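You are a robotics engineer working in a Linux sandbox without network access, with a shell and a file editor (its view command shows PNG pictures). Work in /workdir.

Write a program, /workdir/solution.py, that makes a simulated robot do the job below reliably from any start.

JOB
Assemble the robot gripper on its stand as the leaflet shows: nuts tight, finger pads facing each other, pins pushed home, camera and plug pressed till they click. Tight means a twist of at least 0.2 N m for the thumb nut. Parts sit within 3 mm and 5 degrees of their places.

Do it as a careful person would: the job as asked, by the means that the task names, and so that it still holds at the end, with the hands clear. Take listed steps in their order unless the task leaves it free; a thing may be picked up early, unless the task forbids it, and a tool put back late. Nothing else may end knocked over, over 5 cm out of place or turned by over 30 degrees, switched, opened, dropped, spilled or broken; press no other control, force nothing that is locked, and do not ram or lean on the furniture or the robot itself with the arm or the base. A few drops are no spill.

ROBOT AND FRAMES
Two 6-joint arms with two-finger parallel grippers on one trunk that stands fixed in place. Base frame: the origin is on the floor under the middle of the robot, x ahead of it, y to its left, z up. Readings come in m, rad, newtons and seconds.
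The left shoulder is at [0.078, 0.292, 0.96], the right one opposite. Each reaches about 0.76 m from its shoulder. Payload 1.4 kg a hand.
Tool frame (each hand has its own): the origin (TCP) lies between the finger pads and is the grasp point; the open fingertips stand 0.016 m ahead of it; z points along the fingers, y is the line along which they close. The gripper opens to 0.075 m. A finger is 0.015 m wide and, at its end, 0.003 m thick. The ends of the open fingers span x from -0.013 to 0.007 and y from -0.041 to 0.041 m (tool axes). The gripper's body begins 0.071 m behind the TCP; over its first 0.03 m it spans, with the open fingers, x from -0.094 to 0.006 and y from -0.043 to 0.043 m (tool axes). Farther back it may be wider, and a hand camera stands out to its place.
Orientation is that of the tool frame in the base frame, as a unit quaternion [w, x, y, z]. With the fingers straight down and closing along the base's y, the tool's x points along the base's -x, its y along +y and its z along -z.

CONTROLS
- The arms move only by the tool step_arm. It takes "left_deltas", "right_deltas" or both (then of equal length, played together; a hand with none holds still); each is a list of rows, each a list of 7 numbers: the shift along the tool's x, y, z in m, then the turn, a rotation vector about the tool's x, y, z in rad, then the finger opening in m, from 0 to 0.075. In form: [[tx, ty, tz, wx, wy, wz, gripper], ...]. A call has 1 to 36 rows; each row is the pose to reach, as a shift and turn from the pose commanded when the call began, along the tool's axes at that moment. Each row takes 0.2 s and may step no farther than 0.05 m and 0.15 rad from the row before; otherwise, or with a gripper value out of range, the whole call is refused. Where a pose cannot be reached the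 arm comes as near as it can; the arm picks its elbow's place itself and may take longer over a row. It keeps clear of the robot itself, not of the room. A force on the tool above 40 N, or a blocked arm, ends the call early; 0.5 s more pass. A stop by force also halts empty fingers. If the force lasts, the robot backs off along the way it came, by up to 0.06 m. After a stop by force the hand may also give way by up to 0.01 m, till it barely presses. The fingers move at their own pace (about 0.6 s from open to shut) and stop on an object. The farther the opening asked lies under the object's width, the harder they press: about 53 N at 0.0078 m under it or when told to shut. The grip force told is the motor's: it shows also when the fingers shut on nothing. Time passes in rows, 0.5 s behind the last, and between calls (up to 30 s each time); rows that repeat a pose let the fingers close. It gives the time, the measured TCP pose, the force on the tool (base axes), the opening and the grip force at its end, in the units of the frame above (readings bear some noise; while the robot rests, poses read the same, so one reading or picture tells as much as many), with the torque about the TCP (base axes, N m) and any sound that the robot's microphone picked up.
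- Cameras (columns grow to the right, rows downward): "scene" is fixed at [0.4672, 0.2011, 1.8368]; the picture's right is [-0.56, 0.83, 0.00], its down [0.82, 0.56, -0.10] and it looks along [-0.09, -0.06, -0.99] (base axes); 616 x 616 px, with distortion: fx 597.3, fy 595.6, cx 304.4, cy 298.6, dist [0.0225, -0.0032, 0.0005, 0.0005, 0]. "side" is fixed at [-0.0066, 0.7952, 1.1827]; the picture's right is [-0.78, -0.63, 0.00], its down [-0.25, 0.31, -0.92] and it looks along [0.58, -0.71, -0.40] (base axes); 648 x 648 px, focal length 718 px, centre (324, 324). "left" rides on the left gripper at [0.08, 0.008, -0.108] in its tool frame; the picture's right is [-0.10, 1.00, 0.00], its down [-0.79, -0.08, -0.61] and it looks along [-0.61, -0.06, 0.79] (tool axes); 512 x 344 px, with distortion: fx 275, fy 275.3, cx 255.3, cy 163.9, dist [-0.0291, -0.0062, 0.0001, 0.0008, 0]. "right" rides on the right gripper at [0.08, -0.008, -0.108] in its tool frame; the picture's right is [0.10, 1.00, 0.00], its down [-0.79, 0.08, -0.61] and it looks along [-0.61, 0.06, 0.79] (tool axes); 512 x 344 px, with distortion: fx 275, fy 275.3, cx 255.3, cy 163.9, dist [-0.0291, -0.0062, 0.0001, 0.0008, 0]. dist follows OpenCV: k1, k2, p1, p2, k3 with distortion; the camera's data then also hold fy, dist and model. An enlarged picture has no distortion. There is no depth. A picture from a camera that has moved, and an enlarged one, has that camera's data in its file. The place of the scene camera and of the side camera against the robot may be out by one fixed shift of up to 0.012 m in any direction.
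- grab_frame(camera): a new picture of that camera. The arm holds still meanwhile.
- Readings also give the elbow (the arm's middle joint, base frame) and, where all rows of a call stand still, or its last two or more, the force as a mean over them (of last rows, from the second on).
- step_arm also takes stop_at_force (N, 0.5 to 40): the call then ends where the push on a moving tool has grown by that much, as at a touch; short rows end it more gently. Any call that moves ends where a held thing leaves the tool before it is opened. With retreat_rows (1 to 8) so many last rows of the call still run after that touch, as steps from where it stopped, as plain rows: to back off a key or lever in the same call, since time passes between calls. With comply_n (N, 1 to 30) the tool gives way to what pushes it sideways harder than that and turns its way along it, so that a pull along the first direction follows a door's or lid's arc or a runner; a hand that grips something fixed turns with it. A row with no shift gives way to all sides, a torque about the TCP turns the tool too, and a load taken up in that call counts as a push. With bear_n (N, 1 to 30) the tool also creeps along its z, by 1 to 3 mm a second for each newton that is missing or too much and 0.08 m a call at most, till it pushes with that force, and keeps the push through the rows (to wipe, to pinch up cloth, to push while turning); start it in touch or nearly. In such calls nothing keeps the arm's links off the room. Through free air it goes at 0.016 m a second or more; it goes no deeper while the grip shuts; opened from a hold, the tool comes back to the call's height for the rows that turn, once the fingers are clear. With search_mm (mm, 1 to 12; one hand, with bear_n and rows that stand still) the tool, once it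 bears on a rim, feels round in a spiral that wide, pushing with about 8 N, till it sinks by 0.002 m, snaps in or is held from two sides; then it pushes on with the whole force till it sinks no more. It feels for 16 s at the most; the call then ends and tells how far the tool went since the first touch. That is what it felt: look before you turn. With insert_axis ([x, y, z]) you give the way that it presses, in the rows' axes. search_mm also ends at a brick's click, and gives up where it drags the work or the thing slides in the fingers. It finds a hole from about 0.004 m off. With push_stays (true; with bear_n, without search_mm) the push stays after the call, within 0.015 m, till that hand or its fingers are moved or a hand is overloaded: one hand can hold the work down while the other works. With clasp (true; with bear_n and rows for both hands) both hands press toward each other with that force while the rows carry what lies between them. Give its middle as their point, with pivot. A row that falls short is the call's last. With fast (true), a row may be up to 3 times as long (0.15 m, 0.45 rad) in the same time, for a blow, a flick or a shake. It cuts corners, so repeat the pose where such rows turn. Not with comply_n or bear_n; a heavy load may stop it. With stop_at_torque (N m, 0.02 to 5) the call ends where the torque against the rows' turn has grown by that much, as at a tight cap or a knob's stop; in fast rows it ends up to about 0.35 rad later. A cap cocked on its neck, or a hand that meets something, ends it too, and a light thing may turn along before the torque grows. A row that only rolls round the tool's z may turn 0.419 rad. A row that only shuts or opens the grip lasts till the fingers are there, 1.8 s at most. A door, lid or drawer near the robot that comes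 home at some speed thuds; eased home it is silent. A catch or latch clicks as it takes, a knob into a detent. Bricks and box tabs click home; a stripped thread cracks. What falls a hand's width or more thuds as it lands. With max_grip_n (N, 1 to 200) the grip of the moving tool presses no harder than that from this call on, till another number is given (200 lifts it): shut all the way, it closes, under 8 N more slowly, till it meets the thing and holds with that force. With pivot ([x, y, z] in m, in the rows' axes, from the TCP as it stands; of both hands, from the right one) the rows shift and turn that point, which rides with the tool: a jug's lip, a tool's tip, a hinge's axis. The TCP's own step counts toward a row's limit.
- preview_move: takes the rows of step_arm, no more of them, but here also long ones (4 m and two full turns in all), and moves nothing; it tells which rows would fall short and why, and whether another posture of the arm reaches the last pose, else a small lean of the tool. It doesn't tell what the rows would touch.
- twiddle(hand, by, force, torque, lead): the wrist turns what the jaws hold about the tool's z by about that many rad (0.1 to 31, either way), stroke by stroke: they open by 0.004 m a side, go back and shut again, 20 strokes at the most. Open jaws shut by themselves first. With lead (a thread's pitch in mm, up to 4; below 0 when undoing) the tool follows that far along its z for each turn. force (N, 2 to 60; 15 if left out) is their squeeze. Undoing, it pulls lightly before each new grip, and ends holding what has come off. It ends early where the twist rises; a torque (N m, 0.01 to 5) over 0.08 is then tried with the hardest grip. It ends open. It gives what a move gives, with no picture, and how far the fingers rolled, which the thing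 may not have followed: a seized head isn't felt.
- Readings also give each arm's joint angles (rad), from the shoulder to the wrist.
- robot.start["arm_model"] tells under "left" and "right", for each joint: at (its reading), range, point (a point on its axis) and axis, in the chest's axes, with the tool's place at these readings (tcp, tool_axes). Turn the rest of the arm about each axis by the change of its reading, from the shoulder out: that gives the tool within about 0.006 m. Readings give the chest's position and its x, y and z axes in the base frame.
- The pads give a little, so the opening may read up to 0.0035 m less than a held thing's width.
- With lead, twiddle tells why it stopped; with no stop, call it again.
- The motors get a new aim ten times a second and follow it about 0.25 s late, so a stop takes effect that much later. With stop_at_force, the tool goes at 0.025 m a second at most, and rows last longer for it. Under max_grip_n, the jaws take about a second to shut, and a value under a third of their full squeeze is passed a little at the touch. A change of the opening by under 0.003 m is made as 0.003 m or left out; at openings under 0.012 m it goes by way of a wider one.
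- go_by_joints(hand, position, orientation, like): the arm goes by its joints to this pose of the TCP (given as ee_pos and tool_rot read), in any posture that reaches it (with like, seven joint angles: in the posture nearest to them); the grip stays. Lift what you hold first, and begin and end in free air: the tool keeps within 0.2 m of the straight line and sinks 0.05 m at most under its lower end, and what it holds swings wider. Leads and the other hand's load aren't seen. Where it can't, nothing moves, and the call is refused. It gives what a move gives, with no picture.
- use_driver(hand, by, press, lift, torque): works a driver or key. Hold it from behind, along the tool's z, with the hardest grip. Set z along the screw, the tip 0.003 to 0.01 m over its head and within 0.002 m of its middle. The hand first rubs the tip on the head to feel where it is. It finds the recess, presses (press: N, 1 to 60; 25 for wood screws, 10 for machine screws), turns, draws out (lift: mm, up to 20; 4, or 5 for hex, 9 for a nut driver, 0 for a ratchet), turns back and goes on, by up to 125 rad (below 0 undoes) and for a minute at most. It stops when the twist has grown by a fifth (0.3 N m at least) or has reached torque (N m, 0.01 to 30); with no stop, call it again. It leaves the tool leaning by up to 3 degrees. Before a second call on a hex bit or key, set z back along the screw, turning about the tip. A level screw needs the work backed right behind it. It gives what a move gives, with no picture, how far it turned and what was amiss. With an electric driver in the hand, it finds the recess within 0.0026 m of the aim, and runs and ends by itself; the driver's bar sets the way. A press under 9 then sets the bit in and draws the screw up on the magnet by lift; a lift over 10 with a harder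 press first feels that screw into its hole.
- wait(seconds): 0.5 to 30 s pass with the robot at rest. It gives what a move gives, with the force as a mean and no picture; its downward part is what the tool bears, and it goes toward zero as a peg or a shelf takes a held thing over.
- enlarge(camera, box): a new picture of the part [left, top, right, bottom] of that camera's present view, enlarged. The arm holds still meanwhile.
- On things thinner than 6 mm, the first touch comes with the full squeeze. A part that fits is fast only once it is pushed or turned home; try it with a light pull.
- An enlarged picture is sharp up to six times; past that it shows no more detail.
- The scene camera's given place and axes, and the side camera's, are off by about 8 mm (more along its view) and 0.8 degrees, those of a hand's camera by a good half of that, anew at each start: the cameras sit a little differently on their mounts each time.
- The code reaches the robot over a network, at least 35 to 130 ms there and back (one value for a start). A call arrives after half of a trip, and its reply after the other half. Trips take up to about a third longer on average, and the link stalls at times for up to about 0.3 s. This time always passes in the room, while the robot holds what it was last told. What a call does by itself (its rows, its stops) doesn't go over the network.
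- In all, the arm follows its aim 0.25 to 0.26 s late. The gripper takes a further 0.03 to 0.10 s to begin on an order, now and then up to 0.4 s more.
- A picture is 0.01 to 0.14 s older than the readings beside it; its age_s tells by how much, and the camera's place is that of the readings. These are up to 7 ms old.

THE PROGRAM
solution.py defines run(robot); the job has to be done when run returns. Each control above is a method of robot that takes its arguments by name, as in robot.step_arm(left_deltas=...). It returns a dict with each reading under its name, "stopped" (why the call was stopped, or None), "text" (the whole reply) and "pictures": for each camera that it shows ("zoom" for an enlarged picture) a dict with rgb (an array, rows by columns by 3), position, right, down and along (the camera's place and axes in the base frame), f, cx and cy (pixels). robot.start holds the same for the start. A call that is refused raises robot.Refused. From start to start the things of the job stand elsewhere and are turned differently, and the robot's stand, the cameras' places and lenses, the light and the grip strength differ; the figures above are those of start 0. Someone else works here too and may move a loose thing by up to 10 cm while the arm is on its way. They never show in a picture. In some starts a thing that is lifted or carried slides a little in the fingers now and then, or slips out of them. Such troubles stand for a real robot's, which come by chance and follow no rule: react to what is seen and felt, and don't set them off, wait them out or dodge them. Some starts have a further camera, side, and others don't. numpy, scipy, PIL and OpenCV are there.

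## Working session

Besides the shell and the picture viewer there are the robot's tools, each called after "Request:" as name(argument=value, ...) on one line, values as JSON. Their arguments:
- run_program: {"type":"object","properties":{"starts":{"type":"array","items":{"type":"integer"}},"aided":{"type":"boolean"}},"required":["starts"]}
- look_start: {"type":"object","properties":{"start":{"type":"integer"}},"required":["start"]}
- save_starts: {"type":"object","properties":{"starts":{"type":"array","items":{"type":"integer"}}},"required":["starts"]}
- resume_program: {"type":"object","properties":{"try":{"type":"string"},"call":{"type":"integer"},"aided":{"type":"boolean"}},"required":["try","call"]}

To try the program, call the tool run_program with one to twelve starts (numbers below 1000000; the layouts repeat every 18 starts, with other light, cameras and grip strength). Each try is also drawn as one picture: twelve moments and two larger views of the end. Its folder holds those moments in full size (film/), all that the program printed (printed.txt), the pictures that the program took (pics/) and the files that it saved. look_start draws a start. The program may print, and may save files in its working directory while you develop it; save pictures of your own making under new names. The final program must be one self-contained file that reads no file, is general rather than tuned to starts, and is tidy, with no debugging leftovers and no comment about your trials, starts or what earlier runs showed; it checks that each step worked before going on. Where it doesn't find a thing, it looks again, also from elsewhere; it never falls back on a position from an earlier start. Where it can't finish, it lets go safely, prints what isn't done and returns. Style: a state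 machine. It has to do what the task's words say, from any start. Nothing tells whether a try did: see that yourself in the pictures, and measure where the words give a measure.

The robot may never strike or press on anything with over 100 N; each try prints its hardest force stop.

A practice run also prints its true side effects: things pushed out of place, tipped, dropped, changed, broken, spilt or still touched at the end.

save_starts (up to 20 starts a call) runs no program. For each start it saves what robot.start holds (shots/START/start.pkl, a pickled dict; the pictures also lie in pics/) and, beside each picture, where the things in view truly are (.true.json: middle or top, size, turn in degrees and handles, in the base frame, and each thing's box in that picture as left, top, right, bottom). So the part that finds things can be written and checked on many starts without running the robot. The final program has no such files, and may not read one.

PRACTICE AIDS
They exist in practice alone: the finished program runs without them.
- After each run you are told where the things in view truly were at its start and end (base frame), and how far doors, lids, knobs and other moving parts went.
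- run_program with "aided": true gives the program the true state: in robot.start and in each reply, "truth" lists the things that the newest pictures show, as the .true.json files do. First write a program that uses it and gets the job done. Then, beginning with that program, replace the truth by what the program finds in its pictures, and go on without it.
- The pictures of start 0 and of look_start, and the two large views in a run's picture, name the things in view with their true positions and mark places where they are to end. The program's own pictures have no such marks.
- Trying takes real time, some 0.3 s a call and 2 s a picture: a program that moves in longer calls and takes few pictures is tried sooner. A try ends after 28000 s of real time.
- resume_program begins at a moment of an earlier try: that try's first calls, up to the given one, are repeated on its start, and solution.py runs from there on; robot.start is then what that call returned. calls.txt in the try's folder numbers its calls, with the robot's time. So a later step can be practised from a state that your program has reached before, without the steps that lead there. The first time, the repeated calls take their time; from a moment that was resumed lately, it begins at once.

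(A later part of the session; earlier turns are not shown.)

```bash
cd /workdir && cat src/f_belief.py src/g_fit.py
```

```text
# ---------------------------------------------------------------- what is believed to be where

def spread(shift, turn):
    """A covariance from deviations in mm and degrees, one number or three each."""
    return np.diag(np.concatenate([np.ones(3) * shift * MM, np.ones(3) * turn * DEG]) ** 2)


def difference(A, B):
    """The six numbers that nudge the pose A to B."""
    D = inv(A) @ B
    return np.concatenate([D[:3, 3], rotvec(D)])


class Frame:
    """A pose in a parent frame whose error is a part of the belief."""

    def __init__(self, belief, parent, local, covariance):
        self.belief, self.parent, self.local = belief, parent, local
        self.at = belief.add(self, covariance)

    def correct(self, d):
        self.local = nudge(self.local, d)

    def slope(self):
        return np.eye(6)

    @property
    def T(self):
        return self.parent.T @ self.local if self.parent else self.local

    def jacobian(self):
        """How this frame moves in itself with each error of the belief."""
        J = adjoint(inv(self.local)) @ self.parent.jacobian() if self.parent else np.zeros((6, len(self.belief.P)))
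        J[:, self.at] += self.slope()
        return J

    def seen_from(self, other):
        """The pose in another frame (None: the room), and its Jacobian."""
        if other is None:
            return self.T, self.jacobian()
        M = inv(other.T) @ self.T
        return M, self.jacobian() - adjoint(inv(M)) @ other.jacobian()

    def doubt(self, other=None):
        J = self.seen_from(other)[1]
        return J @ self.belief.P @ J.T

    def attach(self, parent):
        """Ride with another parent from now on."""
        self.local, J = self.seen_from(parent)
        self.parent = parent
        P = self.belief.P
        P[self.at] = J @ P
        P[:, self.at] = P @ J.T

    def reset(self, parent, local, covariance):
        self.parent, self.local = parent, local
        self.belief.P[self.at] = self.belief.P[:, self.at] = 0
        self.loosen(covariance)

    def loosen(self, covariance):
        self.belief.P[self.at, self.at] += covariance

    def shift_by(self, D):
        """Move by D in its own frame, taking the doubt along."""
        A, P = adjoint(inv(D)), self.belief.P
        self.local = self.local @ D
        P[self.at] = A @ P[self.at]
        P[:, self.at] = P[:, self.at] @ A.T

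    def fade(self, share, covariance):
        """Keep only a share of what was learnt about an error that comes and goes."""
        self.local = between(pose(), self.local, share)
        self.belief.P[self.at] *= share
        self.belief.P[:, self.at] *= share
        self.loosen((1 - share ** 2) * covariance)


class Joints(Frame):
    """The tool as the joints really put it: their readings err by offsets, scales, sag and backlash."""

    DEVIATION = np.concatenate([np.array([0.5, 1.8, 1.8, 3, 3, 3]) * DEG, [0.015] * 6, [0.05, 0.05, 0.05, 0.15, 0.001]])
    USUAL = np.array([0, 0.8, 1.2, 1.0, math.pi / 2, 0])

    def __init__(self, belief, parent, kinematics):
        super().__init__(belief, parent, pose(), np.diag(self.DEVIATION ** 2))
        self.kinematics = kinematics
        self.errors = np.zeros(len(self.DEVIATION))
        self.errors[-1] = 0.002
        self.q, self.lag, self._slope = None, 0.0, None

    def terms(self, q, lag):
        _, elbow, pitch, wrist, T = self.kinematics.frames(q)
        out = unit((pitch - self.kinematics.foot) * [1, 1, 0])
        elbow, pitch, hand = (np.array([elbow, pitch, (wrist + T[:3, 3]) / 2]) - self.kinematics.foot) @ out
        A = np.zeros((6, len(self.errors)))
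        A[:, :6], A[:, 6:12] = np.eye(6), np.diag(q - self.USUAL)
        A[1, 12], A[1, 13], A[2, 14], A[3, 15] = pitch - 0.4, elbow - 0.15, pitch - elbow - 0.22, hand - pitch
        A[0, 16] = -lag
        return A

    def lag_at(self, q):
        """Which side of its backlash the first joint is on after going straight to q."""
        return float(np.clip(self.lag + (q[0] - self.q[0]) / 0.003, -1, 1)) if self.q is not None else 0.0

    def pass_by(self, q):
        self.lag, self.q = self.lag_at(q), q

    def read(self, q):
        self.pass_by(q)
        self.correct(0)

    def correct(self, d):
        self.errors = self.errors + d
        self.local = self.kinematics.frames(self.q + self.terms(self.q, self.lag) @ self.errors)[-1]
        self._slope = None

    def slope(self):
        if self._slope is None:
            A = self.terms(self.q, self.lag)
            q = self.q + A @ self.errors
            turns = [difference(self.local, T) for T in self.kinematics.frames(q + 1e-5 * np.eye(6))[-1]]
            self._slope = np.array(turns).T * 1e5 @ A
        return self._slope


class Belief:
    """One Kalman filter over the errors of the cameras, the arms and the things."""

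    def __init__(self):
        self.P = np.zeros((0, 0))
        self.frames = []

    def add(self, frame, covariance):
        at = slice(len(self.P), len(self.P) + len(covariance))
        self.P = np.pad(self.P, (0, len(covariance)))
        self.P[at, at] = covariance
        self.frames.append(frame)
        return at

    def learn(self, frame, viewer, M, H, g):
        """Take in a fit of `frame` as seen from `viewer`: the normal equations H, g at the pose M."""
        total = np.zeros(len(self.P))
        for _ in range(3):
            now, J = frame.seen_from(viewer)
            gain = self.P @ J.T @ np.linalg.inv(np.eye(6) + H @ J @ self.P @ J.T)
            step = gain @ (g - H @ (difference(M, now) - J @ total)) - total
            total += step
            for other in self.frames:
                other.correct(step[other.at])
            if np.abs(step).max() < 0.002:
                break
        self.P -= gain @ H @ J @ self.P
        self.P = (self.P + self.P.T) / 2


# ---------------------------------------------------------------- fitting a shape to a picture

def coarseness(radius, reach=0):
    """How far to shrink a picture to look for a thing of this radius within this reach (pixels)."""
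    need = max(radius / 20, reach / BORDER)
    return next((shrink for shrink in (1, 2, 3, 4, 6, 8, 12) if shrink >= need), 16)


def slide(picture, shape, M, S, blockers, shrink):
    """The best score that sliding the shape over the picture finds, given the covariance S of M, and its pose."""
    sight = Sight(picture, shape, M, blockers, 1.5 * shrink)
    if len(sight.X) < 8:
        return 0.0, M
    A = sight.motion(M).mean(0)
    C = A @ S @ A.T + np.eye(2) * shrink ** 2 / 4
    reach = int(min(3 * math.sqrt(np.linalg.eigvalsh(C)[1]) / shrink + 1, BORDER))
    shifts = np.stack(np.meshgrid(*[np.arange(-reach, reach + 1) * shrink] * 2), -1)
    scores = shift_scores(picture, sight.probes(M, shrink), reach, shrink)
    scores = scores - 0.025 * (shifts @ np.linalg.inv(C) * shifts).sum(-1)
    best = np.unravel_index(scores.argmax(), scores.shape)
    return float(scores[best]), nudge(M, S @ A.T @ np.linalg.solve(C, shifts[best]))


class Fit:
    """A shape fitted to a picture, from its expected pose M in the camera's frame and the covariance S of that.

    `support` is the share of its edges that were found, `likeness` tells how well its colours fit, `shown` is the
    length of the edges that should show (m) and `surprise` the squared distance from M in deviations.
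    """

    def __init__(self, picture, shape, M, S, blockers=(), begin=None):
        self.picture, self.M = picture, M if begin is None else begin
        self.support = self.likeness = self.surprise = self.merit = 0.0
        self.H, self.g = np.zeros((6, 6)), np.zeros(6)
        S = S + spread(0.02, 0.02)
        sight = self.sight = Sight(picture, shape, self.M, blockers)
        self.shown = len(sight.X) * sight.length
        if len(sight.X) < 10:
            self.shown = 0.0
            return
        radius = np.linalg.norm(np.ptp(sight.X, axis=0)) / 2
        finest = max(1.2, 0.3 * MM * sight.scale)
        width = 2.0 * coarseness(radius * sight.scale)
        if begin is None:
            B = sight.motion(M)
            wobble = math.sqrt(((B @ S) * B).sum() / len(B))
            if wobble > 2 * finest:
                self.M = self._rough(shape, S, blockers, B, coarseness(radius * sight.scale, 2 * wobble))
            width = min(width, 1.5 * wobble)
        prior = np.linalg.inv(S)
        while True:
            width = max(width, finest)
            sight = self.sight = Sight(picture, shape, self.M, blockers)
            sight.look(self.M, 2.5 * width)
            for _ in range(3):
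                H, g = sight.equations(self.M, width)
                self.M = nudge(self.M, np.linalg.solve(H + prior, g - prior @ difference(M, self.M)))
            if width == finest:
                break
            width /= 2
        H, g = sight.equations(self.M, width)
        self.H, self.g = self._tempered(H, g, radius)
        self.support, self.likeness = sight.support(self.M, 1.3 * width), sight.likeness(self.M)
        self.shown = len(sight.X) * sight.length
        self.surprise = float(difference(M, self.M) @ np.linalg.solve(S + self.bias, difference(M, self.M)))
        self.merit = self.support * (0.4 + 0.6 * self.likeness)

    def place_only(self):
        """Normal equations that tell no more than where in the picture the shape is."""
        A = self.sight.motion(self.M).mean(0)
        blur = 1.5 + 0.02 * np.linalg.norm(np.ptp(self.sight.X, axis=0)) * self.sight.scale
        return A.T @ A / blur ** 2, np.zeros(6)

    def _rough(self, shape, S, blockers, B, shrink):
        """Slide the shape over the picture, for several values of its most doubtful other motion."""
        A = B.mean(0)
        rest = S - S @ A.T @ np.linalg.solve(A @ S @ A.T + np.eye(2), A @ S)
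        sizes, ways = np.linalg.eig(rest @ np.einsum("nij,nik->jk", B, B) / len(B))
        way, size = ways[:, sizes.real.argmax()].real, math.sqrt(max(sizes.real.max(), 1e-9))
        way = way * size / math.sqrt(((B @ way) ** 2).sum() / len(B))
        count = min(int(size / shrink + 0.3), 5)
        tries = []
        for k in np.linspace(-2, 2, 2 * count + 1) if count else [0]:
            score, M = slide(self.picture, shape, nudge(self.M, k * way), S, blockers, shrink)
            tries.append((score - 0.025 * k * k, M))
        return max(tries, key=lambda entry: entry[0])[1]

    def _tempered(self, H, g, radius):
        """Edges are never seen quite where they are, however many samples agree."""
        blur = 0.06 * MM + 0.15 / self.sight.scale
        middle = self.sight.X.mean(0)
        view = middle - self.sight.eye
        bias = np.zeros((6, 6))
        bias[:3, :3] = np.eye(3) * blur ** 2 + np.outer(view, view) * ((blur / radius) ** 2 + 0.001 ** 2)
        bias[3:, 3:] = np.eye(3) * ((1.5 * blur / radius) ** 2 + 0.001 ** 2)
        A = adjoint(pose(middle))
        self.bias = A @ bias @ A.T
        soften = np.linalg.inv(np.eye(6) + H @ self.bias)
        return soften @ H, soften @ g


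def at_rest(kind, T, shift, turn, rise=0.2, tilt=0.3):
    """The covariance of a pose T that is doubtful along the bench (mm, degrees) and far less so out of it."""
    A = adjoint(inv(T) @ pose(apply(T, kind.middle)))
    return A @ spread([shift, shift, rise], [tilt, tilt, turn]) @ A.T


def hunt(picture, camera, kind, spot, reach, rests, blockers):
    """The best fit of a resting thing of this kind within about `reach` mm of a spot; `camera` is the camera's pose."""
    blockers = in_the_way(blockers, apply(inv(camera), spot), kind.radius + reach * MM)
    shrink = coarseness(kind.radius * picture.f / np.linalg.norm(camera[:3, 3] - [*spot[:2], BENCH]) * 1.2)
    tries = []
    for up in rests:
        upright = abs(up[2]) == 1
        count = 1 if upright and kind.spin == 0 else 30 // (kind.spin if upright else 1)
        for yaw in np.arange(count) * 12 * DEG:
            T = kind.resting(up, yaw, spot)
            score, M = slide(picture, kind.shape, inv(camera) @ T, at_rest(kind, T, reach / 2, 0.1), blockers, shrink)
            tries.append((score, up, camera @ M))
    tries.sort(key=lambda entry: -entry[0])
    fits, tried = [], []
    for score, up, T in tries:
        if len(fits) < 4 and score > 0.7 * tries[0][0] > 0 and all(angle(inv(T) @ other) > 20 * DEG for other in tried):
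            tried.append(T)
            turn = T[:3, :3] @ kind.resting(up, 0, spot)[:3, :3].T
            T = kind.resting(up, heading(turn[:, 0]), apply(T, kind.middle))
            fits.append(Fit(picture, kind.shape, inv(camera) @ T, at_rest(kind, T, 6, 12), blockers, inv(camera) @ T))
    return max(fits, key=lambda fit: fit.merit, default=None)


def on_plane(picture, camera, uv, height):
    """Where the rays of some pixels meet a level plane; those that don't are sent far away."""
    rays = picture.ray(uv) @ camera[:3, :3].T
    return camera[:3, 3] + rays * (height - camera[2, 3]) / np.minimum(rays[..., 2:], -0.05)


def likely_spots(picture, camera, kind, region):
    """Spots where something of this kind's size and colour stands out, best first; `region` tells where to look."""
    scale = picture.f / max((camera[2, 3] - BENCH) / max(-camera[2, 2], 0.5), 0.05)
    size = np.sort(kind.size)[1] * scale * (0.3 if kind.radius > 0.05 else 0.25)
    maps = picture.maps(1)[:, BORDER:-BORDER, BORDER:-BORDER]
    height = apply(kind.resting(kind.rests[0], 0, (0, 0)), kind.middle)[2]
    spots = on_plane(picture, camera, np.stack(np.meshgrid(*map(np.arange, picture.size)), -1), height)
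    hue = {WHITE: 0.3, METAL: 0.3, BLACK: 1.5}.get(kind.colour, 2.5)
    mixed = ((1 - maps[TABLE] + hue * maps[kind.colour]) / (1 + hue) * region(spots)).astype(np.float32)
    response = cv2.GaussianBlur(mixed, (0, 0), size) - cv2.GaussianBlur(mixed, (0, 0), 2.5 * size)
    response *= cv2.GaussianBlur(maps[TABLE], (0, 0), 0.03 * scale) > 0.12
    peaks = (response == cv2.dilate(response, np.ones((2 * int(2 * size) + 3,) * 2))) & (response > 0.03)
    return spots[peaks][np.argsort(-response[peaks])]
```

```bash
cd /workdir && cat src/h_hand.py src/i_room.py
```

```text
# ---------------------------------------------------------------- the hands

OPEN = 0.075
TIP = 13.6
JAW_LEVELS = np.array([(TIP, -4.2, 2.8), (-0.8, -16.6, 5.3), (-13.9, -25, 7.5), (-30.6, -35.6, 14.5),
                       (-45, -90, 20.5), (-70, -94, 25)])
PLAY = spread(0.45, 0.09)


def jaw_corners(z):
    """The corners (mm) of a shut jaw's section at the tool's z."""
    far, thick = (np.interp(-z, -JAW_LEVELS[:, 0], JAW_LEVELS[:, k]) for k in (1, 2))
    return np.array([(far, 0, z), (6.6, 0, z), (6.6, thick, z), (far, thick, z)])


def round_about(corners, step):
    """Points every `step` or so along a closed outline."""
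    return np.vstack([np.linspace(a, b, int(np.linalg.norm(b - a) / step) + 1, endpoint=False)
                      for a, b in zip(corners, np.roll(corners, -1, 0))])


def block(x, y, z):
    return np.array([(a, b, c) for a in x for b in y for c in z], float)


class Gripper:
    """The gripper in its tool frame: as balls to keep clear with, as solids that hide things, and as an outline."""

    def __init__(self):
        levels = [(TIP, 3.5), (10, 4), (6, 4), (1, 5), (-4, 5), (-9, 5), (-14, 5), (-20, 6), (-26, 6), (-32, 7),
                  (-38, 8), (-45, 9), (-54, 11), (-63, 11)]
        self.jaw = np.vstack([round_about(jaw_corners(z), step) for z, step in levels]) * MM
        plate = np.vstack([round_about(block((-90, 3), (-44, 44), [z])[[0, 1, 3, 2]], 13) for z in (-74, -94)])
        floor = block(np.linspace(-77, -10, 6), np.linspace(-31, 31, 6), [-74])
        more = [(-44, 0, z, 32) for z in (-115, -140, -166)] + [(x, 0, -116, 12) for x in (5, 25, 45, 65)]
        more += [(90, 0, -120, 24), (-1, 56, -80, 12), (-1, -56, -80, 12)]
        self.body = np.vstack([np.c_[plate, np.full(len(plate), 5)], np.c_[floor, np.full(len(floor), 5)], more]) * MM

    def balls(self, opening):
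        jaw = np.c_[self.jaw + EY * opening / 2, np.zeros(len(self.jaw))]
        return np.vstack([jaw, jaw * [1, -1, 1, 1], self.body])

    @staticmethod
    @functools.lru_cache(64)
    def solids(opening):
        pieces = [block((-94, 8), (-65, 65), (-64, -100)), block((-76, -12), (-32, 32), (-100, -200)),
                  block((0, 105), (-20, 20), (-125, -140))]
        for levels in ((TIP, -0.8, -13.9), (-13.9, -30.6), (-30.6, -45, -70)):
            corners = np.vstack([jaw_corners(z) for z in levels]) + EY * opening / 2 / MM
            pieces += [corners, corners * [1, -1, 1]]
        return [(N, far + MM, middle, radius + 2 * MM) for N, far, middle, radius in (hull(p * MM) for p in pieces)]

    @staticmethod
    @functools.lru_cache(8)
    def outline(opening):
        shape = Shape()
        for side in (np.array([1, 1, 1]), np.array([1, -1, 1])):
            inner = (np.array([(-35.6, 0, -30.6), (-16.6, 0, -0.8), (-4.2, 0, 13.2), (6.2, 0, 13.2)])
                     + EY * opening / 2 / MM) * side
            outer = (np.array([(6.5, 2.8, 13.6), (6.8, 7.5, -13.9), (7.1, 22.4, -50)]) + EY * opening / 2 / MM) * side
            for a, b in zip(inner, inner[1:]):
                shape.line(a, b, EX - EZ, -EY * side + EZ - EX)
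            for a, b in zip(outer, outer[1:]):
                shape.line(a, b, EX - EZ, EY * side)
        return shape


GRIPPER = Gripper()


class Hand:
    """One arm. It is told where its tool should truly be, and makes up for the errors that the belief knows of."""

    def __init__(self, robot, name, belief):
        model = robot.start["arm_model"][name]
        self.robot, self.name = robot, name
        self.side = 1 if name == "left" else -1
        self.kinematics = Kinematics(model, np.array(robot.start["chest position"]))
        A = adjoint(pose(self.kinematics.foot))
        self.base = Frame(belief, None, pose(), A @ spread([15, 15, 10], 1.2) @ A.T)
        self.joints = Joints(belief, self.base, self.kinematics)
        self.play = Frame(belief, self.joints, pose(), PLAY)
        self.tool = Frame(belief, self.play, pose(), spread([0.7, 0.7, 2], 0.2))
        self.told = pose(robot.start[name + "_ee_pos"], np.array(model["tool_axes"]).T)
        self.mount = inv(self.told) @ Picture(robot.start["pictures"][name]).told
        self.camera = Frame(belief, self.tool, self.mount, spread([2.6, 2.8, 5.4], 0.35))
        self.joints.read(self.kinematics.solve(self.told)[0])
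        self.reply, self.asked, self.held, self.moves = robot.start, OPEN, None, 0

    @property
    def q(self):
        return self.joints.q

    @property
    def opening(self):
        return self.reply[self.name + "_opening"]

    @property
    def force(self):
        return np.array(self.reply.get(self.name + "_mean force", self.reply[self.name + "_wrist_force"]))

    def read(self, told):
        """Take a new reading of the tool's pose."""
        way = np.linalg.norm(difference(self.told, told) * [1, 1, 1, 0.2, 0.2, 0.2])
        self.play.fade(math.exp(-way / 0.08), PLAY)
        self.told = told
        self.joints.read(self.kinematics.solve(told)[0])

    def take(self, reply):
        w, *xyz = reply[self.name + "_tool_rot"]
        self.reply = reply
        self.moves += 1
        self.read(pose(reply[self.name + "_ee_pos"], Rotation.from_quat([*xyz, w]).as_matrix()))
        return reply

    def reach(self, T):
        """For many tool poses: roughly the joint readings there, and the room left within the arm's limits."""
        return self.kinematics.solve(inv(self.base.T) @ T, self.joints.errors[:6])

    def readings_for(self, T):
        """The joint readings at which the tool truly is at T."""
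        true = q = self.kinematics.solve(inv(self.base.T) @ T @ inv(self.play.local @ self.tool.local))[0]
        for _ in range(3):
            q = true - self.joints.terms(q, self.joints.lag_at(q)) @ self.joints.errors
        return q

    def balls(self, q, opening, load=None, at=None):
        """For many joint readings: the middles and the radii of balls that cover the forearm, the hand and a load."""
        _, elbow, pitch, wrist, T = self.kinematics.frames(q + self.joints.errors[:6])
        T = T if at is None else inv(self.base.T) @ at
        local = GRIPPER.balls(opening)
        if load is not None:
            local = np.vstack([local, np.c_[load, np.zeros(len(load))]])
        motor = np.cross(wrist - pitch, np.cross(EZ, (pitch - self.kinematics.foot) * [1, 1, 0]))
        motor /= np.linalg.norm(motor, axis=-1, keepdims=True)
        arm = [elbow + (pitch - elbow) * s for s in np.linspace(0, 1, 6)] + [wrist + motor * s for s in (-0.065, 0.04)]
        middles = np.concatenate([local[:, :3] @ T[:, :3, :3].transpose(0, 2, 1) + T[:, None, :3, 3], np.stack(arm, 1)], 1)
        return apply(self.base.T, middles), np.concatenate([local[:, 3], [0.05] * 6, [0.038] * 2])

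    def solids(self):
        """What the arm hides, in the room's frame."""
        middles, radii = self.balls(self.q[None], self.opening)
        cube = block(*[(-1, 1)] * 3)
        pieces = [np.vstack([middles[0, k] + 0.85 * radii[k] * cube for k in ends]) for ends in ((-8, -3), (-3, -2, -1))]
        return [hull(piece) for piece in pieces] + moved(GRIPPER.solids(self.opening), self.tool.T)

    def rows(self, postures, openings):
        deltas = inv(self.told) @ self.kinematics.frames(postures)[-1]
        return [[*map(float, D[:3, 3]), *map(float, rotvec(D)), float(np.clip(opening, 0, OPEN))]
                for D, opening in zip(deltas, np.broadcast_to(openings, len(deltas)))]

    def follow(self, postures, openings=None, **options):
        """Go through joint readings that lie a row apart; returns the last reply."""
        openings = np.broadcast_to(self.asked if openings is None else openings, len(postures))
        for k in range(0, len(postures), 36):
            rows = self.rows(postures[k:k + 36], openings[k:k + 36])
            reply = self.robot.step_arm(**{self.name + "_deltas": rows}, **options)
            for q in [] if reply["stopped"] else postures[k:k + 36][:-1]:
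                self.joints.pass_by(q)
            self.asked = rows[-1][-1]
            if self.take(reply)["stopped"]:
                break
        return self.reply

    def spaced(self, corners, step=0.04):
        """Postures a row apart along straight lines in the joints' space."""
        out = []
        for a, b in zip(corners, corners[1:]):
            T = self.kinematics.frames(np.linspace(a, b, 9))[-1]
            size = np.array([difference(A, B) for A, B in zip(T, T[1:])]).reshape(8, 2, 3)
            count = int(8 * (np.linalg.norm(size, axis=2) / [step, 3.3 * step]).max()) + 1
            out.append(np.linspace(a, b, count + 1)[1:])
        return np.vstack(out)

    def line(self, *goals, step=0.02):
        """Postures that take the tool along straight lines through some poses."""
        poses = []
        for A, B in zip((self.tool.T,) + goals, goals):
            d = difference(A, B)
            count = int(max(np.linalg.norm(d[:3]) / step, np.linalg.norm(d[3:]) / 0.12)) + 1
            poses += [between(A, B, (k + 1) / count) for k in range(count)]
        return np.array([self.readings_for(T) for T in poses])

    def go(self, *goals, step=0.02, opening=None, **options):
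        return self.follow(self.line(*goals, step=step), opening, **options)

    def grip(self, opening, **options):
        return self.follow(np.array([self.q] * 3), opening, **options)

    def folded(self, swing):
        return np.array([swing, -0.6, 2.15, 1.5, math.pi / 2, 0.7 * self.side])

    @property
    def parking(self):
        return self.folded(-1.05 * self.side)


# ---------------------------------------------------------------- the room

class Room:
    """The bench and whatever stands on or round it that is not a known thing.

    Its frame lies on the bench top under the stand, with y toward the back. Wide patches at the back that no camera
    has seen as bare bench are leaflets, which lean back. Whatever else hides the bench from the scene camera is a
    pile of voxels, from which each later view carves those that it looks through.
    """

    CELL, VOXEL, LEAN = 2 * MM, 8 * MM, 14 * DEG
    LOW, SIZE = np.array([-0.72, -0.32, 0]), np.array([1.44, 0.68, 0.208])

    def __init__(self, stand, picture, camera):
        self.cells = self._grid(self.CELL, [1, 1, 0])[:, :, 0]
        self.voxels = self._grid(self.VOXEL, [1, 1, 1])
        self.T = stand
        self.T = stand @ turned(EZ * self._skew(picture, camera))
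        self.eye = apply(inv(self.T), camera[:3, 3])
        self.floor = np.zeros(self.cells.shape[:2], bool)
        self.air = np.zeros(self.voxels.shape[:3], bool)
        self.see(picture, camera)
        self.top = self.floor.copy()
        self.in_view = picture.inside(picture.pixels(apply(inv(camera) @ self.T, self.cells)), 2)
        bench = self._big(ndimage.binary_opening(self.floor, iterations=3), 2000)
        ranges = [self.cells[:, 0, 0][bench.sum(1) > 20], self.cells[0, :, 1][bench.sum(0) > 20]]
        self.low, self.high = np.array([(ticks.min(), ticks.max()) for ticks in ranges]).T
        self.maps = None

    def _grid(self, step, axes):
        ticks = [low + (np.arange(round(size / step)) + 0.5) * step if used else [0]
                 for low, size, used in zip(self.LOW, self.SIZE, axes)]
        return np.stack(np.meshgrid(*ticks, indexing="ij"), -1).astype(np.float32)

    def _bare(self, X, picture, camera):
        """For points in the room's frame: how wide (m) the bare bench shows round each."""
        table = cv2.medianBlur(picture.maps(1)[TABLE, BORDER:-BORDER, BORDER:-BORDER], 3) > 0.5
        width = cv2.distanceTransform(table.astype(np.uint8), cv2.DIST_L2, 3).clip(0, 99)
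        C = apply(inv(camera) @ self.T, X)
        uv = picture.pixels(C)
        at = np.round(uv).clip(0, picture.size - 1).astype(int)
        return width[at[..., 1], at[..., 0]] * C[..., 2].clip(0) / picture.f * picture.inside(uv)

    @staticmethod
    def _big(mask, area):
        labels = ndimage.label(mask)[0]
        return (np.bincount(labels.ravel()) > area)[labels] & mask

    def _skew(self, picture, camera):
        """The direction of the bench's long edges."""
        bench = self._big(self._bare(self.cells, picture, camera) > 0, 2000)
        rim = self.cells[bench & ~ndimage.binary_erosion(bench, iterations=2)]
        rim = rim[picture.inside(picture.pixels(apply(inv(camera) @ self.T, rim)), 8) & (rim[:, 1] < -0.08)]
        turns = np.arange(-12, 12.1, 0.25) * DEG
        counts = [np.histogram(rim @ rot(EZ * turn)[:, 1], np.arange(-0.5, 0, 4 * MM))[0].max() for turn in turns]
        return turns[np.argmax(counts)] if max(counts) > 100 else 0.0

    def see(self, picture, camera):
        self.floor |= self._bare(self.cells, picture, camera) > 0
        self.air[~self.air] = self._bare(self.voxels[~self.air], picture, camera) > 0.75 * self.VOXEL
        self.maps = None

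    def explain(self, shape, T):
        """A known thing accounts for the room it takes and for the bench that it hides from the scene camera."""
        T = inv(self.T) @ T
        near = np.linalg.norm(self.cells - T[:3, 3], axis=-1) < 0.2
        behind = hidden(self.cells[near], self.eye, moved(shape.solids, T), None, 7 * MM)
        self.floor[near] |= behind
        self.top[near] |= behind
        near = np.linalg.norm(self.voxels - T[:3, 3], axis=-1) < 0.15
        self.air[near] |= shape.distance(apply(inv(T), self.voxels[near])) < 12 * MM
        X = apply(T, shape.cloud)[:, :2]
        self.low, self.high = np.minimum(self.low, X.min(0) - 0.01), np.maximum(self.high, X.max(0) + 0.01)
        self.maps = None

    def _build(self):
        u, v = self.cells[..., 0], self.cells[..., 1]
        within = ((self.cells[..., :2] > self.low + 6 * MM) & (self.cells[..., :2] < self.high - 6 * MM)).all(-1)
        taken = (~ndimage.binary_opening(self.floor, iterations=2) | ~within) & (v > 0.05)
        boards = cv2.morphologyEx(taken.astype(np.uint8), cv2.MORPH_OPEN, np.ones((101, 45))) > 0
        to_boards = (ndimage.distance_transform_edt(~boards) - ndimage.distance_transform_edt(boards)) * self.CELL
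        front = v[boards & (np.abs(u) < 0.1)].min(initial=1.0)
        piles = ~np.where(self.in_view, self.top, self.floor) & within & (v < front - 8 * MM)
        piles = self._big(ndimage.binary_opening(piles), 20)
        piles = ndimage.binary_dilation(piles, iterations=2)
        X = self.voxels[~self.air]
        shadows = self.eye + (X - self.eye) * self.eye[2] / (self.eye[2] - X[:, 2:])
        solid = ~self.air
        solid[~self.air] = ndimage.map_coordinates(piles, (shadows - self.LOW)[:, :2].T / self.CELL - 0.5, order=0)
        solid = np.pad(self._big(solid, 3), ((0, 0), (0, 0), (0, 6)))
        self.maps = to_boards, ndimage.distance_transform_edt(~solid) * self.VOXEL

    def seen_bare(self, X):
        at = (apply(inv(self.T), X) - self.LOW)[:, :2].T / self.CELL - 0.5
        return ndimage.map_coordinates(self.floor, at, order=0)

    def on_bench(self, X, margin=0.0):
        X = apply(inv(self.T), X)[..., :2]
        return ((X > self.low + margin) & (X < self.high - margin)).all(-1)

    def distances(self, X):
        """How far points are from the bench's surroundings, and how far from the piles."""
        if self.maps is None:
            self._build()
        low, high, (to_boards, to_piles) = self.low, self.high, self.maps
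        u, v, h = (X := apply(inv(self.T), X)).T
        ends = np.maximum(np.minimum(u - low[0], high[0] - u) + 0.01, low[1] - 0.03 - v)
        at = np.stack([u - self.LOW[0], v - h * math.tan(self.LEAN) - self.LOW[1]]) / self.CELL - 0.5
        boards = np.maximum(ndimage.map_coordinates(to_boards, at, order=0, mode="nearest"), h - 0.31)
        piles = ndimage.map_coordinates(to_piles, (X - self.LOW).T / self.VOXEL - 0.5, order=1, cval=0.05)
        return np.minimum(np.minimum(ends, high[1] + 0.01 - v), boards), piles - 2 * MM
```

```bash
cd /workdir && cat src/j_world.py src/k_plan.py
```

```text
# ---------------------------------------------------------------- seeing and keeping clear

class Thing(Frame):
    """A part or a fixture. `trust` adds up how well the pictures bore it out."""

    def __init__(self, belief, kind, T, covariance):
        super().__init__(belief, None, T, covariance)
        self.kind, self.shape = kind, kind.shape
        self.fitted, self.trust, self.label = False, 0.0, 0.0

    @property
    def middle(self):
        return apply(self.T, self.kind.middle)


class Eye:
    """A camera. It keeps its pictures until an arm moves."""

    def __init__(self, robot, name, frame, hand=None):
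        self.robot, self.name, self.frame, self.hand = robot, name, frame, hand
        self.lens = Picture(robot.start["pictures"][name])
        self.table = self.lens.table
        self.kept, self.kept_at = [], None

    def box_round(self, uv):
        """The part of the view to enlarge so as to show some pixels; None if that is about the whole."""
        size = self.lens.size
        low, high = uv.min(0).clip(0, size), uv.max(0).clip(0, size)
        share = max(((high - low + 12) / size).max(), 1 / 6)
        if share > 0.8:
            return None
        low = ((low + high - share * size) / 2).clip(0, size * (1 - share))
        return [int(v) for v in (*low, *np.minimum(low + share * size + 1, size))]

    def shoot(self, box):
        reply = self.robot.enlarge(camera=self.name, box=box) if box else self.robot.grab_frame(camera=self.name)
        picture = Picture(reply["pictures"]["zoom" if box else self.name])
        if self.hand:
            self.hand.read(picture.told @ inv(self.hand.mount))
        self.kept.append(picture)
        return picture


class World:
    """What the robot knows, and its ways to learn more."""

    def __init__(self, robot):
        self.belief = Belief()
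        self.hands = [Hand(robot, name, self.belief) for name in ("left", "right")]
        self.eyes = {hand: Eye(robot, hand.name, hand.camera, hand) for hand in self.hands}
        told = Picture(robot.start["pictures"]["scene"]).told
        self.scene = Eye(robot, "scene", Frame(self.belief, None, told, spread([9, 9, 15], 0.8)))
        self.things, self.stand, self.room = [], None, None

    def blockers(self, eye, but=None):
        """The solids that may hide something from an eye, in its frame."""
        into = inv(eye.frame.T)
        solids = [solid for thing in self.things if thing is not but for solid in moved(thing.shape.solids, into @ thing.T)]
        if eye.hand:
            return solids + moved(GRIPPER.solids(eye.hand.opening)[3:], into @ eye.hand.tool.T)
        return solids + [solid for hand in self.hands for solid in moved(hand.solids(), into)]

    def picture(self, eye, X=None, margin=0.0):
        """A picture of the whole view, or one enlarged round the points X with a margin (m)."""
        moves = sum(hand.moves for hand in self.hands)
        if eye.kept_at != moves:
            eye.kept, eye.kept_at = [], moves
        box, C = None, eye.lens.ray(np.array([(0, 0), eye.lens.size - 1]))
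        if X is not None:
            C = apply(inv(eye.frame.T), X)
            C = np.vstack([C + margin * np.array([1, 1, 0]), C - margin * np.array([1, 1, 0])])
            C = C[C[:, 2] > 0.02]
            uv = eye.lens.pixels(C)
            if not eye.lens.inside(uv).any():
                return None
            box, C = eye.box_round(uv), C[eye.lens.inside(uv)]
        wanted = eye.lens.f * (eye.lens.size[0] / (box[2] - box[0]) if box else 1)
        for picture in eye.kept:
            if picture.f > 0.7 * wanted and picture.inside(picture.pixels(C), -1).all():
                return picture
        picture = eye.shoot(box)
        self._tint(eye, picture)
        return picture

    def _tint(self, eye, picture):
        """Read the bench top's tints where it should show."""
        camera = eye.frame.T
        uv = np.stack(np.meshgrid(*[np.linspace(5, n - 6, 26) for n in picture.size]), -1).reshape(-1, 2)
        spots = on_plane(picture, camera, uv, BENCH)
        X = apply(inv(camera), spots)
        bare = self.room.seen_bare(spots) if self.room else np.linalg.norm(spots[:, :2] - [0.45, 0], axis=1) < 0.35
        picture.table = eye.table
        picture.read_table(uv[bare][~hidden(X[bare], np.zeros(3), self.blockers(eye), None, 3 * MM)])
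        eye.table = picture.table

    def fit(self, eye, frame, shape, blockers):
        """Fit a shape where it is believed to be, in a picture enlarged to suit."""
        margin = 3 * math.sqrt(np.linalg.eigvalsh(frame.doubt(eye.frame)[:3, :3])[-1]) + 3 * MM
        picture = self.picture(eye, apply(frame.T, shape.rows[::5, :3]), margin)
        if picture is None:
            return None
        return Fit(picture, shape, frame.seen_from(eye.frame)[0], frame.doubt(eye.frame), blockers)

    def _hiding(self, eye, thing):
        """The solids in front of a thing, or None if too little of it can show."""
        M = thing.seen_from(eye.frame)[0]
        blockers = in_the_way(self.blockers(eye, thing), apply(M, thing.kind.middle), thing.kind.radius + 0.02)
        sight = Sight(eye.lens, thing.shape, M, blockers, 0.5)
        return blockers if len(sight.X) * sight.length > 0.8 * thing.kind.radius else None

    def take_bearings(self, eye):
        """Place a hand's camera roughly by where the things show in its whole view."""
        picture = self.picture(eye)
        for thing in sorted(self.things, key=lambda t: -t.kind.radius * (1 + (t.kind is BRACKET))):
            blockers = self._hiding(eye, thing)
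            if blockers is not None:
                fit = Fit(picture, thing.shape, thing.seen_from(eye.frame)[0], thing.doubt(eye.frame), blockers)
                if fit.merit > 0.3 and fit.sight.framed > 0.6:
                    self.belief.learn(thing, eye.frame, fit.M, *fit.place_only())

    def watch(self, eye, thing):
        """Look at a thing and learn from it. Returns how well it showed (0 to 1), or None if it can't show there."""
        blockers = self._hiding(eye, thing)
        fit = None if blockers is None else self.fit(eye, thing, thing.shape, blockers)
        if fit is None or not fit.shown:
            return None
        if fit.surprise > 25 and fit.merit > 0.35 and not thing.fitted and not thing.parent:
            thing.loosen(at_rest(thing.kind, thing.T, 4, 4, 1, 1))
            fit = self.fit(eye, thing, thing.shape, blockers)
        merit = fit.merit if fit.surprise < 30 else 0.0
        if merit > 0.35:
            self.belief.learn(thing, eye.frame, fit.M, fit.H, fit.g)
            if thing.kind is BODY and not thing.fitted:
                self._read_label(thing, fit)
        thing.trust += (merit - 0.42) * min(fit.shown / (3 * thing.kind.radius), 1) * (1 if eye.hand else 0.3)
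        return merit

    def _read_label(self, body, fit):
        """Only its label tells the body's front from its back."""
        spots = np.stack(np.meshgrid(np.linspace(-20, 20, 9), [-22.3], np.linspace(18, 35, 5)), -1).reshape(-1, 3)
        frame = np.array([(x, -22.3, z) for x in np.linspace(-22, 22, 9) for z in (12, 40)])
        for side in (1, -1):
            inner, outer = spots * [1, side, 1] * MM, frame * [1, side, 1] * MM
            facing = -side * unit(fit.sight.eye - inner.mean(0))[1]
            X = np.vstack([inner, outer])
            uv = fit.picture.pixels(apply(fit.M, X))
            shows = fit.picture.inside(uv) & ~hidden(X, fit.sight.eye, fit.sight.blockers, None, 0.0)
            if facing > 0.15 and shows[:len(inner)].mean() > 0.4 and shows[len(inner):].mean() > 0.3:
                light = np.where(shows, fit.picture.sample(uv[:, None]).mean((1, 2)), np.nan) + 5
                contrast = np.nanpercentile(light[:len(inner)], 70) / np.nanmedian(light[len(inner):])
                body.label += side * facing * float(np.clip(math.log(contrast / 1.4) / 0.3, -1, 1))
        if body.label < 0:
            body.label = -body.label
            body.shift_by(turned(EZ * math.pi))

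    def watch_jaws(self, hand):
        """The jaws' outline tells how the camera sits on the hand."""
        fit = self.fit(self.eyes[hand], hand.tool, GRIPPER.outline(hand.opening), [])
        if fit.support > 0.4 and fit.surprise < 30:
            self.belief.learn(hand.tool, hand.camera, fit.M, fit.H, fit.g)
        return fit.support

    def candidates(self, eye, kinds, count, allowed=lambda X: True, rare=False):
        """Resting things of some kinds that an eye sees and that are not known yet: (merit, kind, pose), best first."""
        whole, camera, found = self.picture(eye), eye.frame.T, []
        blockers = self.blockers(eye)

        def region(X):
            reach = np.min([np.linalg.norm((X - hand.kinematics.foot)[..., :2], axis=-1) for hand in self.hands], 0)
            return (reach < 0.78) & (self.room.on_bench(X, 0.002) if self.room else X[..., 0] > 0.25) & allowed(X)

        for kind in kinds:
            reach = max(0.6 * kind.radius, 0.015)
            spots = likely_spots(whole, camera, kind, region)
            spots = spots[~hidden(apply(inv(camera), spots), np.zeros(3), blockers, None, 0.0)]
            if self.room and len(spots):
                spots = spots[self.room.distances(spots)[0] > -0.025]
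            for spot in spots[:count]:
                picture = self.picture(eye, spot[None], 1.2 * kind.radius + reach)
                fit = picture and hunt(picture, camera, kind, spot, reach / MM, kind.rests + kind.rare_rests * rare, blockers)
                if fit and fit.merit > 0.33 and fit.shown > 1.2 * kind.radius:
                    found.append((fit.merit * math.sqrt(fit.sight.framed), kind, camera @ fit.M))
        found.sort(key=lambda entry: -entry[0])
        best = []
        for merit, kind, T in found:
            if not any(overlap(kind, T, other, U) for _, other, U in best + [(0, t.kind, t.T) for t in self.things]):
                best.append((merit, kind, T))
        return best

    def add(self, eye, kind, T):
        thing = Thing(self.belief, kind, T, at_rest(kind, T, 15, 5, 0.4, 0.5))
        self.things.append(thing)
        self.watch(eye, thing)
        return thing

    def clearance(self, X, radii, but=None, within=0.03):
        """For rows of balls: each row's least distance to hard things, to piles and to the bench top."""
        flat = X.reshape(-1, 3)
        hard, piles = self.room.distances(flat)
        low, high = flat.min(0) - 0.09, flat.max(0) + 0.09
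        reach = np.broadcast_to(radii, X.shape[:-1]).ravel() + within
        for thing in self.things:
            middle, radius = thing.middle, thing.kind.radius
            if thing is not but and (middle + radius > low).all() and (middle - radius < high).all():
                near = np.flatnonzero(((flat - middle) ** 2).sum(1) < (radius + reach) ** 2)
                hard[near] = np.minimum(hard[near], thing.shape.distance(apply(inv(thing.T), flat[near])))
        return [(d.reshape(X.shape[:-1]) - radii).min(-1) for d in (hard, piles, flat[:, 2] - BENCH)]


def overlap(kind, T, other, U):
    """Whether two things would take up the same room."""
    if kind.radius > other.radius:
        kind, T, other, U = other, U, kind, T
    X = apply(inv(U) @ T, kind.middle + 0.7 * (kind.shape.cloud - kind.middle))
    return (other.shape.distance(X) < 0).mean() > 0.1


# ---------------------------------------------------------------- planning

GAP = 3.5 * MM


def shifted(way, T):
    return pose(way) @ T


def crowding(clearances, wanted):
    """What it costs to come as near as that to hard things and to piles."""
    hard, piles = clearances[:2]
    return (2 * ramp(hard, wanted, 0) ** 2 + 30 * ramp(hard, 1.5 * MM, -2 * MM) ** 2 + np.where(hard < -2 * MM, 1e3, 0)
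            + 2 * ramp(piles, wanted, 0) ** 2 + 12 * ramp(piles, 0, -0.01))


def strain(room):
    """What it costs to come as near as that to the arm's limits."""
    return np.where(room > 0.04, 1.2 * ramp(room, 0.25, 0.04) ** 2, 1e3)


def route(world, hand, goal, opening):
    """The corners of a clear way through the joints' space to some joint readings, and its cost."""
    load = hand.held and apply(hand.held.local, hand.held.shape.cloud[::2])

    def leg(a, b):
        if (key := (a.tobytes(), b.tobytes())) not in legs:
            postures = hand.spaced([a, b], 0.015)
            hard, piles, top = world.clearance(*hand.balls(postures, opening, load), hand.held)
            legs[key] = 6 * (crowding((np.minimum(hard, top), piles), 0.03) * 0.015).sum() + 0.015 * len(postures)
        return legs[key]

    def ways_out(q):
        fold = np.array([q[0], *hand.folded(0)[1:5], q[5]])
        lifted, room = hand.kinematics.solve(shifted(EZ * 0.04, hand.kinematics.frames(q)[-1]))
        ways = [[]] + [[q + s * (fold - q)] for s in (0.25, 0.5, 1)]
        return ways + [[lifted] + way for way in ways[:3]] * bool(room > 0.02)

    legs, best = {}, (np.inf, None)
    paths = [[hand.q, *out, *back[::-1], goal] for out in ways_out(hand.q) for back in ways_out(goal)]
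    tips = [hand.kinematics.frames(np.array(path))[-1][:, :3, 3] for path in paths]
    lengths = [np.linalg.norm(np.diff(tip, axis=0), axis=1).sum() for tip in tips]
    for k in np.argsort(lengths):
        cost = 0.0
        for a, b in zip(paths[k], paths[k][1:]):
            cost += leg(a, b) if max(cost, lengths[k]) < best[0] else np.inf
        best = min(best, (cost, paths[k]), key=lambda entry: entry[0])
    return best[1], best[0]


def view_posture(world, hand, target, distance, azimuth=None):
    """Joint readings from which the hand's camera has a point in view, if so wished looking along an azimuth."""
    aim = rot(EY * -20 * DEG) @ EZ
    R = np.array([hand_down(yaw * DEG) @ rot(EY * tilt * DEG) for yaw in range(-180, 180, 15) for tilt in range(-30, 25, 10)])
    scales = np.repeat([1, 1.2, 1.45, 1.75], len(R))
    T = np.tile(np.eye(4), (len(scales), 1, 1))
    T[:, :3, :3] = np.tile(R, (4, 1, 1))
    sight = T[:, :3, :3] @ aim
    T[:, :3, 3] = target - sight * distance * scales[:, None] - T[:, :3, :3] @ hand.mount[:3, 3]
    q, room = hand.reach(T)
    cost = strain(room - 0.06) + 3 * (scales - 1) + 2 * (sight[:, 2] + 0.8) ** 2 + 0.1 * np.abs(q - hand.q).sum(1)
    if azimuth is not None:
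        cost += 3 * np.linalg.norm(sight[:, :2] - 0.6 * rot(EZ * azimuth)[:2, 0], axis=1)
    order = np.argsort(cost)[:80]
    hard, piles, top = world.clearance(*hand.balls(q[order], OPEN))
    cost = cost[order] + 3 * crowding((np.minimum(hard - 0.02, top - 0.05), piles), 0.04)
    return q[order[cost.argmin()]] if cost.min() < 20 else None


class Grasps:
    """All ways to hold a kind of part: the tool's pose in its frame, the width, the way to draw back, a cost."""

    def __init__(self, kind):
        rows = []
        for axis, width, middle, dislike in kind.grips:
            snug = GRIPPER.balls(width * MM + 2 * MM)
            for y in (axis, -axis):
                for turn in np.arange(36) * 10 * DEG:
                    z = rot(y * turn) @ -EZ
                    for depth in (3.5, 5, 7, 10, 13):
                        G = pose(np.array(middle) * MM, np.stack([np.cross(y, z), y, z], 1)) @ pose(
                            np.array([-1, 0, depth - TIP]) * MM)
                        if (kind.shape.distance(apply(G, snug[:, :3])) - 1.5 * snug[:, 3]).min() > 0.3 * MM:
                            cloud = apply(inv(G), kind.shape.cloud)
                            back = (TIP + 14) * MM - cloud[np.abs(cloud[:, 0]) < 0.03, 2].min()
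                            rows.append((G, width * MM, min(back, 0.06), dislike + 1.2 * ramp(depth, 11, 3) ** 2))
        self.pose, self.width, self.back, self.cost = (np.array(column) for column in zip(*rows))
        self.lowest = [apply(G, GRIPPER.balls(w + 2 * GAP)[:, :3]) for G, w in zip(self.pose, self.width)]
        self.lowest, self.radii = np.array(self.lowest, np.float32), GRIPPER.balls(OPEN)[:, 3]


class Place:
    """Where a part may be taken or left: poses that come to the same, the way out, and turns to make there."""

    def __init__(self, poses, out, turns=(), cost=0.0):
        self.poses, self.out, self.turns, self.cost = poses, out, turns, cost

    def tool_poses(self, T, G, back):
        """The tool at the place, on the way out with the part, drawn back without it, and turned."""
        at, drawn = T @ G, np.array(G)
        drawn[..., :3, 3] -= G[..., :3, 2] * np.asarray(back)[..., None]
        return np.stack([at, shifted(self.out, at), T @ drawn] + [T @ turned(EZ * a) @ G for a in self.turns], -3)


class Plan:
    """The cheapest way to bring a resting part to a place: which hand takes it how, and where it goes next.

    Where no grasp suits both ends, the part is set down once or twice on the way and taken anew.
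    """

    def __init__(self, world, thing, goal, banned=()):
        self.world, self.thing = world, thing
        self.grasps = thing.kind.grasps = thing.kind.grasps or Grasps(thing.kind)
        self.places, self.entries, self.cost, self.checked = [], [], np.zeros(0), np.zeros(0, bool)
        self._add([Place([thing.T @ twin for twin in thing.kind.twins()], EZ * 0.035), goal], banned)
        self.total, chain = self._search()
        if self.total > 7:
            self._add(self._rests())
            self.total, chain = self._search()
        if chain:
            (_, hand, grasp, self.start), (place, _, _, self.end) = self.entries[chain[0]], self.entries[chain[1]]
            self.hand, self.place, self.final = world.hands[hand], self.places[place], place == 1
            self.grasp, self.width, self.back = self.grasps.pose[grasp], self.grasps.width[grasp], self.grasps.back[grasp]

    def _add(self, places, banned=()):
        grasps, costs = self.grasps, [self.cost]
        for place in places:
            for T in place.poses:
                down = -grasps.pose[:, :3, 2] @ T[2, :3]
                ids = np.flatnonzero((down > -0.1) & (np.abs(grasps.pose[:, :3, 1] @ T[2, :3]) < 0.75))
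                top = (grasps.lowest[ids] @ T[2, :3].astype(np.float32) - grasps.radii).min(1) + T[2, 3] - BENCH
                ids, top = ids[top > 0.4 * MM], top[top > 0.4 * MM]
                if not len(ids):
                    continue
                poses = place.tool_poses(T, grasps.pose[ids], grasps.back[ids])
                base = (place.cost + grasps.cost[ids] / 2 + 0.6 * ramp(top, 3 * MM, 0) ** 2 + 0.8 * (1 - down[ids])
                        + 6 * (grasps.pose[ids, :3, 1] @ T[2, :3]) ** 2)
                for k, hand in enumerate(self.world.hands):
                    cost = base + strain(hand.reach(poses)[1].min(1))
                    for other, tool in banned if not self.places else ():
                        cost += 3 * (other is hand) * (np.abs(poses[:, 0, :3, :3] - tool[:3, :3]).max((1, 2)) < 0.3)
                    self.entries += [(len(self.places), k, g, T) for g in ids[cost < 100]]
                    costs.append(cost[cost < 100])
            self.places.append(place)
        self.cost = np.concatenate(costs)
        self.checked = np.concatenate([self.checked, np.zeros(len(self.cost) - len(self.checked), bool)])

    def _rests(self):
        """Free places on the bench to set the part down in."""
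        world, kind = self.world, self.thing.kind
        spots = np.stack(np.meshgrid(np.arange(0.2, 0.62, 0.015), np.arange(-0.5, 0.5, 0.015), [BENCH + 0.01]), -1)
        spots = spots.reshape(-1, 3)
        spots = spots[world.room.on_bench(spots, 0.02 + 0.3 * kind.radius)]
        free = np.minimum(*world.clearance(spots[:, None] + EZ * [[0], [0.03]], 0.0, self.thing, 0.08)[:2])
        away = np.array([np.linalg.norm((spots - hand.kinematics.foot)[:, :2], axis=1) for hand in world.hands])
        worth = free.clip(None, 0.07) - 0.3 * (away.min(0) - 0.42).clip(0) - 0.1 * (away.max(0) - 0.45).clip(0)
        places = []
        for _ in range(8):
            spot = spots[worth.argmax()]
            worth[np.linalg.norm(spots - spot, axis=1) < 0.06] = -1
            for up in kind.set_downs:
                upright = abs(up[2]) == 1
                for yaw in np.arange(1 if upright and not kind.spin else 12 // (kind.spin if upright else 1)) * 30 * DEG:
                    T = kind.resting(up, yaw, spot)
                    places.append(Place([T @ twin for twin in kind.twins()], EZ * 0.035, cost=2.0))
        return places

    def _search(self):
        """Find the cheapest chain of entries, checking for room only those that promise to be part of it."""
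        if not self.entries:
            return np.inf, None
        place, hand, grasp = np.array([entry[:3] for entry in self.entries]).T
        hold = hand * len(self.grasps.pose) + grasp
        for _ in range(400):
            resting, rounds = np.where(np.arange(len(self.places)) == 0, 0, np.inf), []
            for _ in range(3 if len(self.places) > 2 else 1):
                taken, held = resting[place] + self.cost, np.full(2 * len(self.grasps.pose), np.inf)
                np.minimum.at(held, hold, taken)
                left, resting = held[hold] + self.cost, np.full(len(self.places), np.inf)
                np.minimum.at(resting, place, left)
                rounds.append((resting[1], taken, left))
            last = int(np.argmin([entry[0] for entry in rounds]))
            if rounds[last][0] > 60:
                break
            chain, at = [], 1
            for _, taken, left in rounds[last::-1]:
                leave = np.where(place == at, left, np.inf).argmin()
                take = np.where(hold == hold[leave], taken, np.inf).argmin()
                chain, at = [take, leave] + chain, place[take]
            if self.checked[chain].all():
                return rounds[last][0], chain
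            for k, entry in enumerate(chain):
                if not self.checked[entry]:
                    rivals = np.flatnonzero((place == place[entry]) & ~self.checked)
                    rivals = rivals[np.argsort(rounds[k // 2][2][rivals] if k % 2 else self.cost[rivals])[:8]]
                    self._check(np.union1d(rivals, entry))
        return np.inf, None

    def _check(self, ids):
        balls = []
        for k in ids:
            place, hand, grasp, T = self.entries[k]
            hand = self.world.hands[hand]
            poses = self.places[place].tool_poses(T, self.grasps.pose[grasp], self.grasps.back[grasp])
            poses = np.concatenate([poses, [between(poses[0], other, 0.4) for other in poses[1:]]])
            balls.append(hand.balls(hand.reach(poses)[0], self.grasps.width[grasp] + 2 * GAP, at=poses))
            if place > 1:
                spot = apply(T, self.thing.shape.cloud)
                self.cost[k] += crowding(self.world.clearance(spot[None], 6 * MM, self.thing), 0.01)[0]
                self.cost[k] += 1e3 * (not self.world.room.on_bench(spot, 0.005).all())
        clear = self.world.clearance(np.concatenate([X for X, _ in balls]), balls[0][1], self.thing)
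        self.cost[ids] += crowding([d.reshape(len(ids), -1).min(1) for d in clear], 0.009)
        self.checked[ids] = True
```

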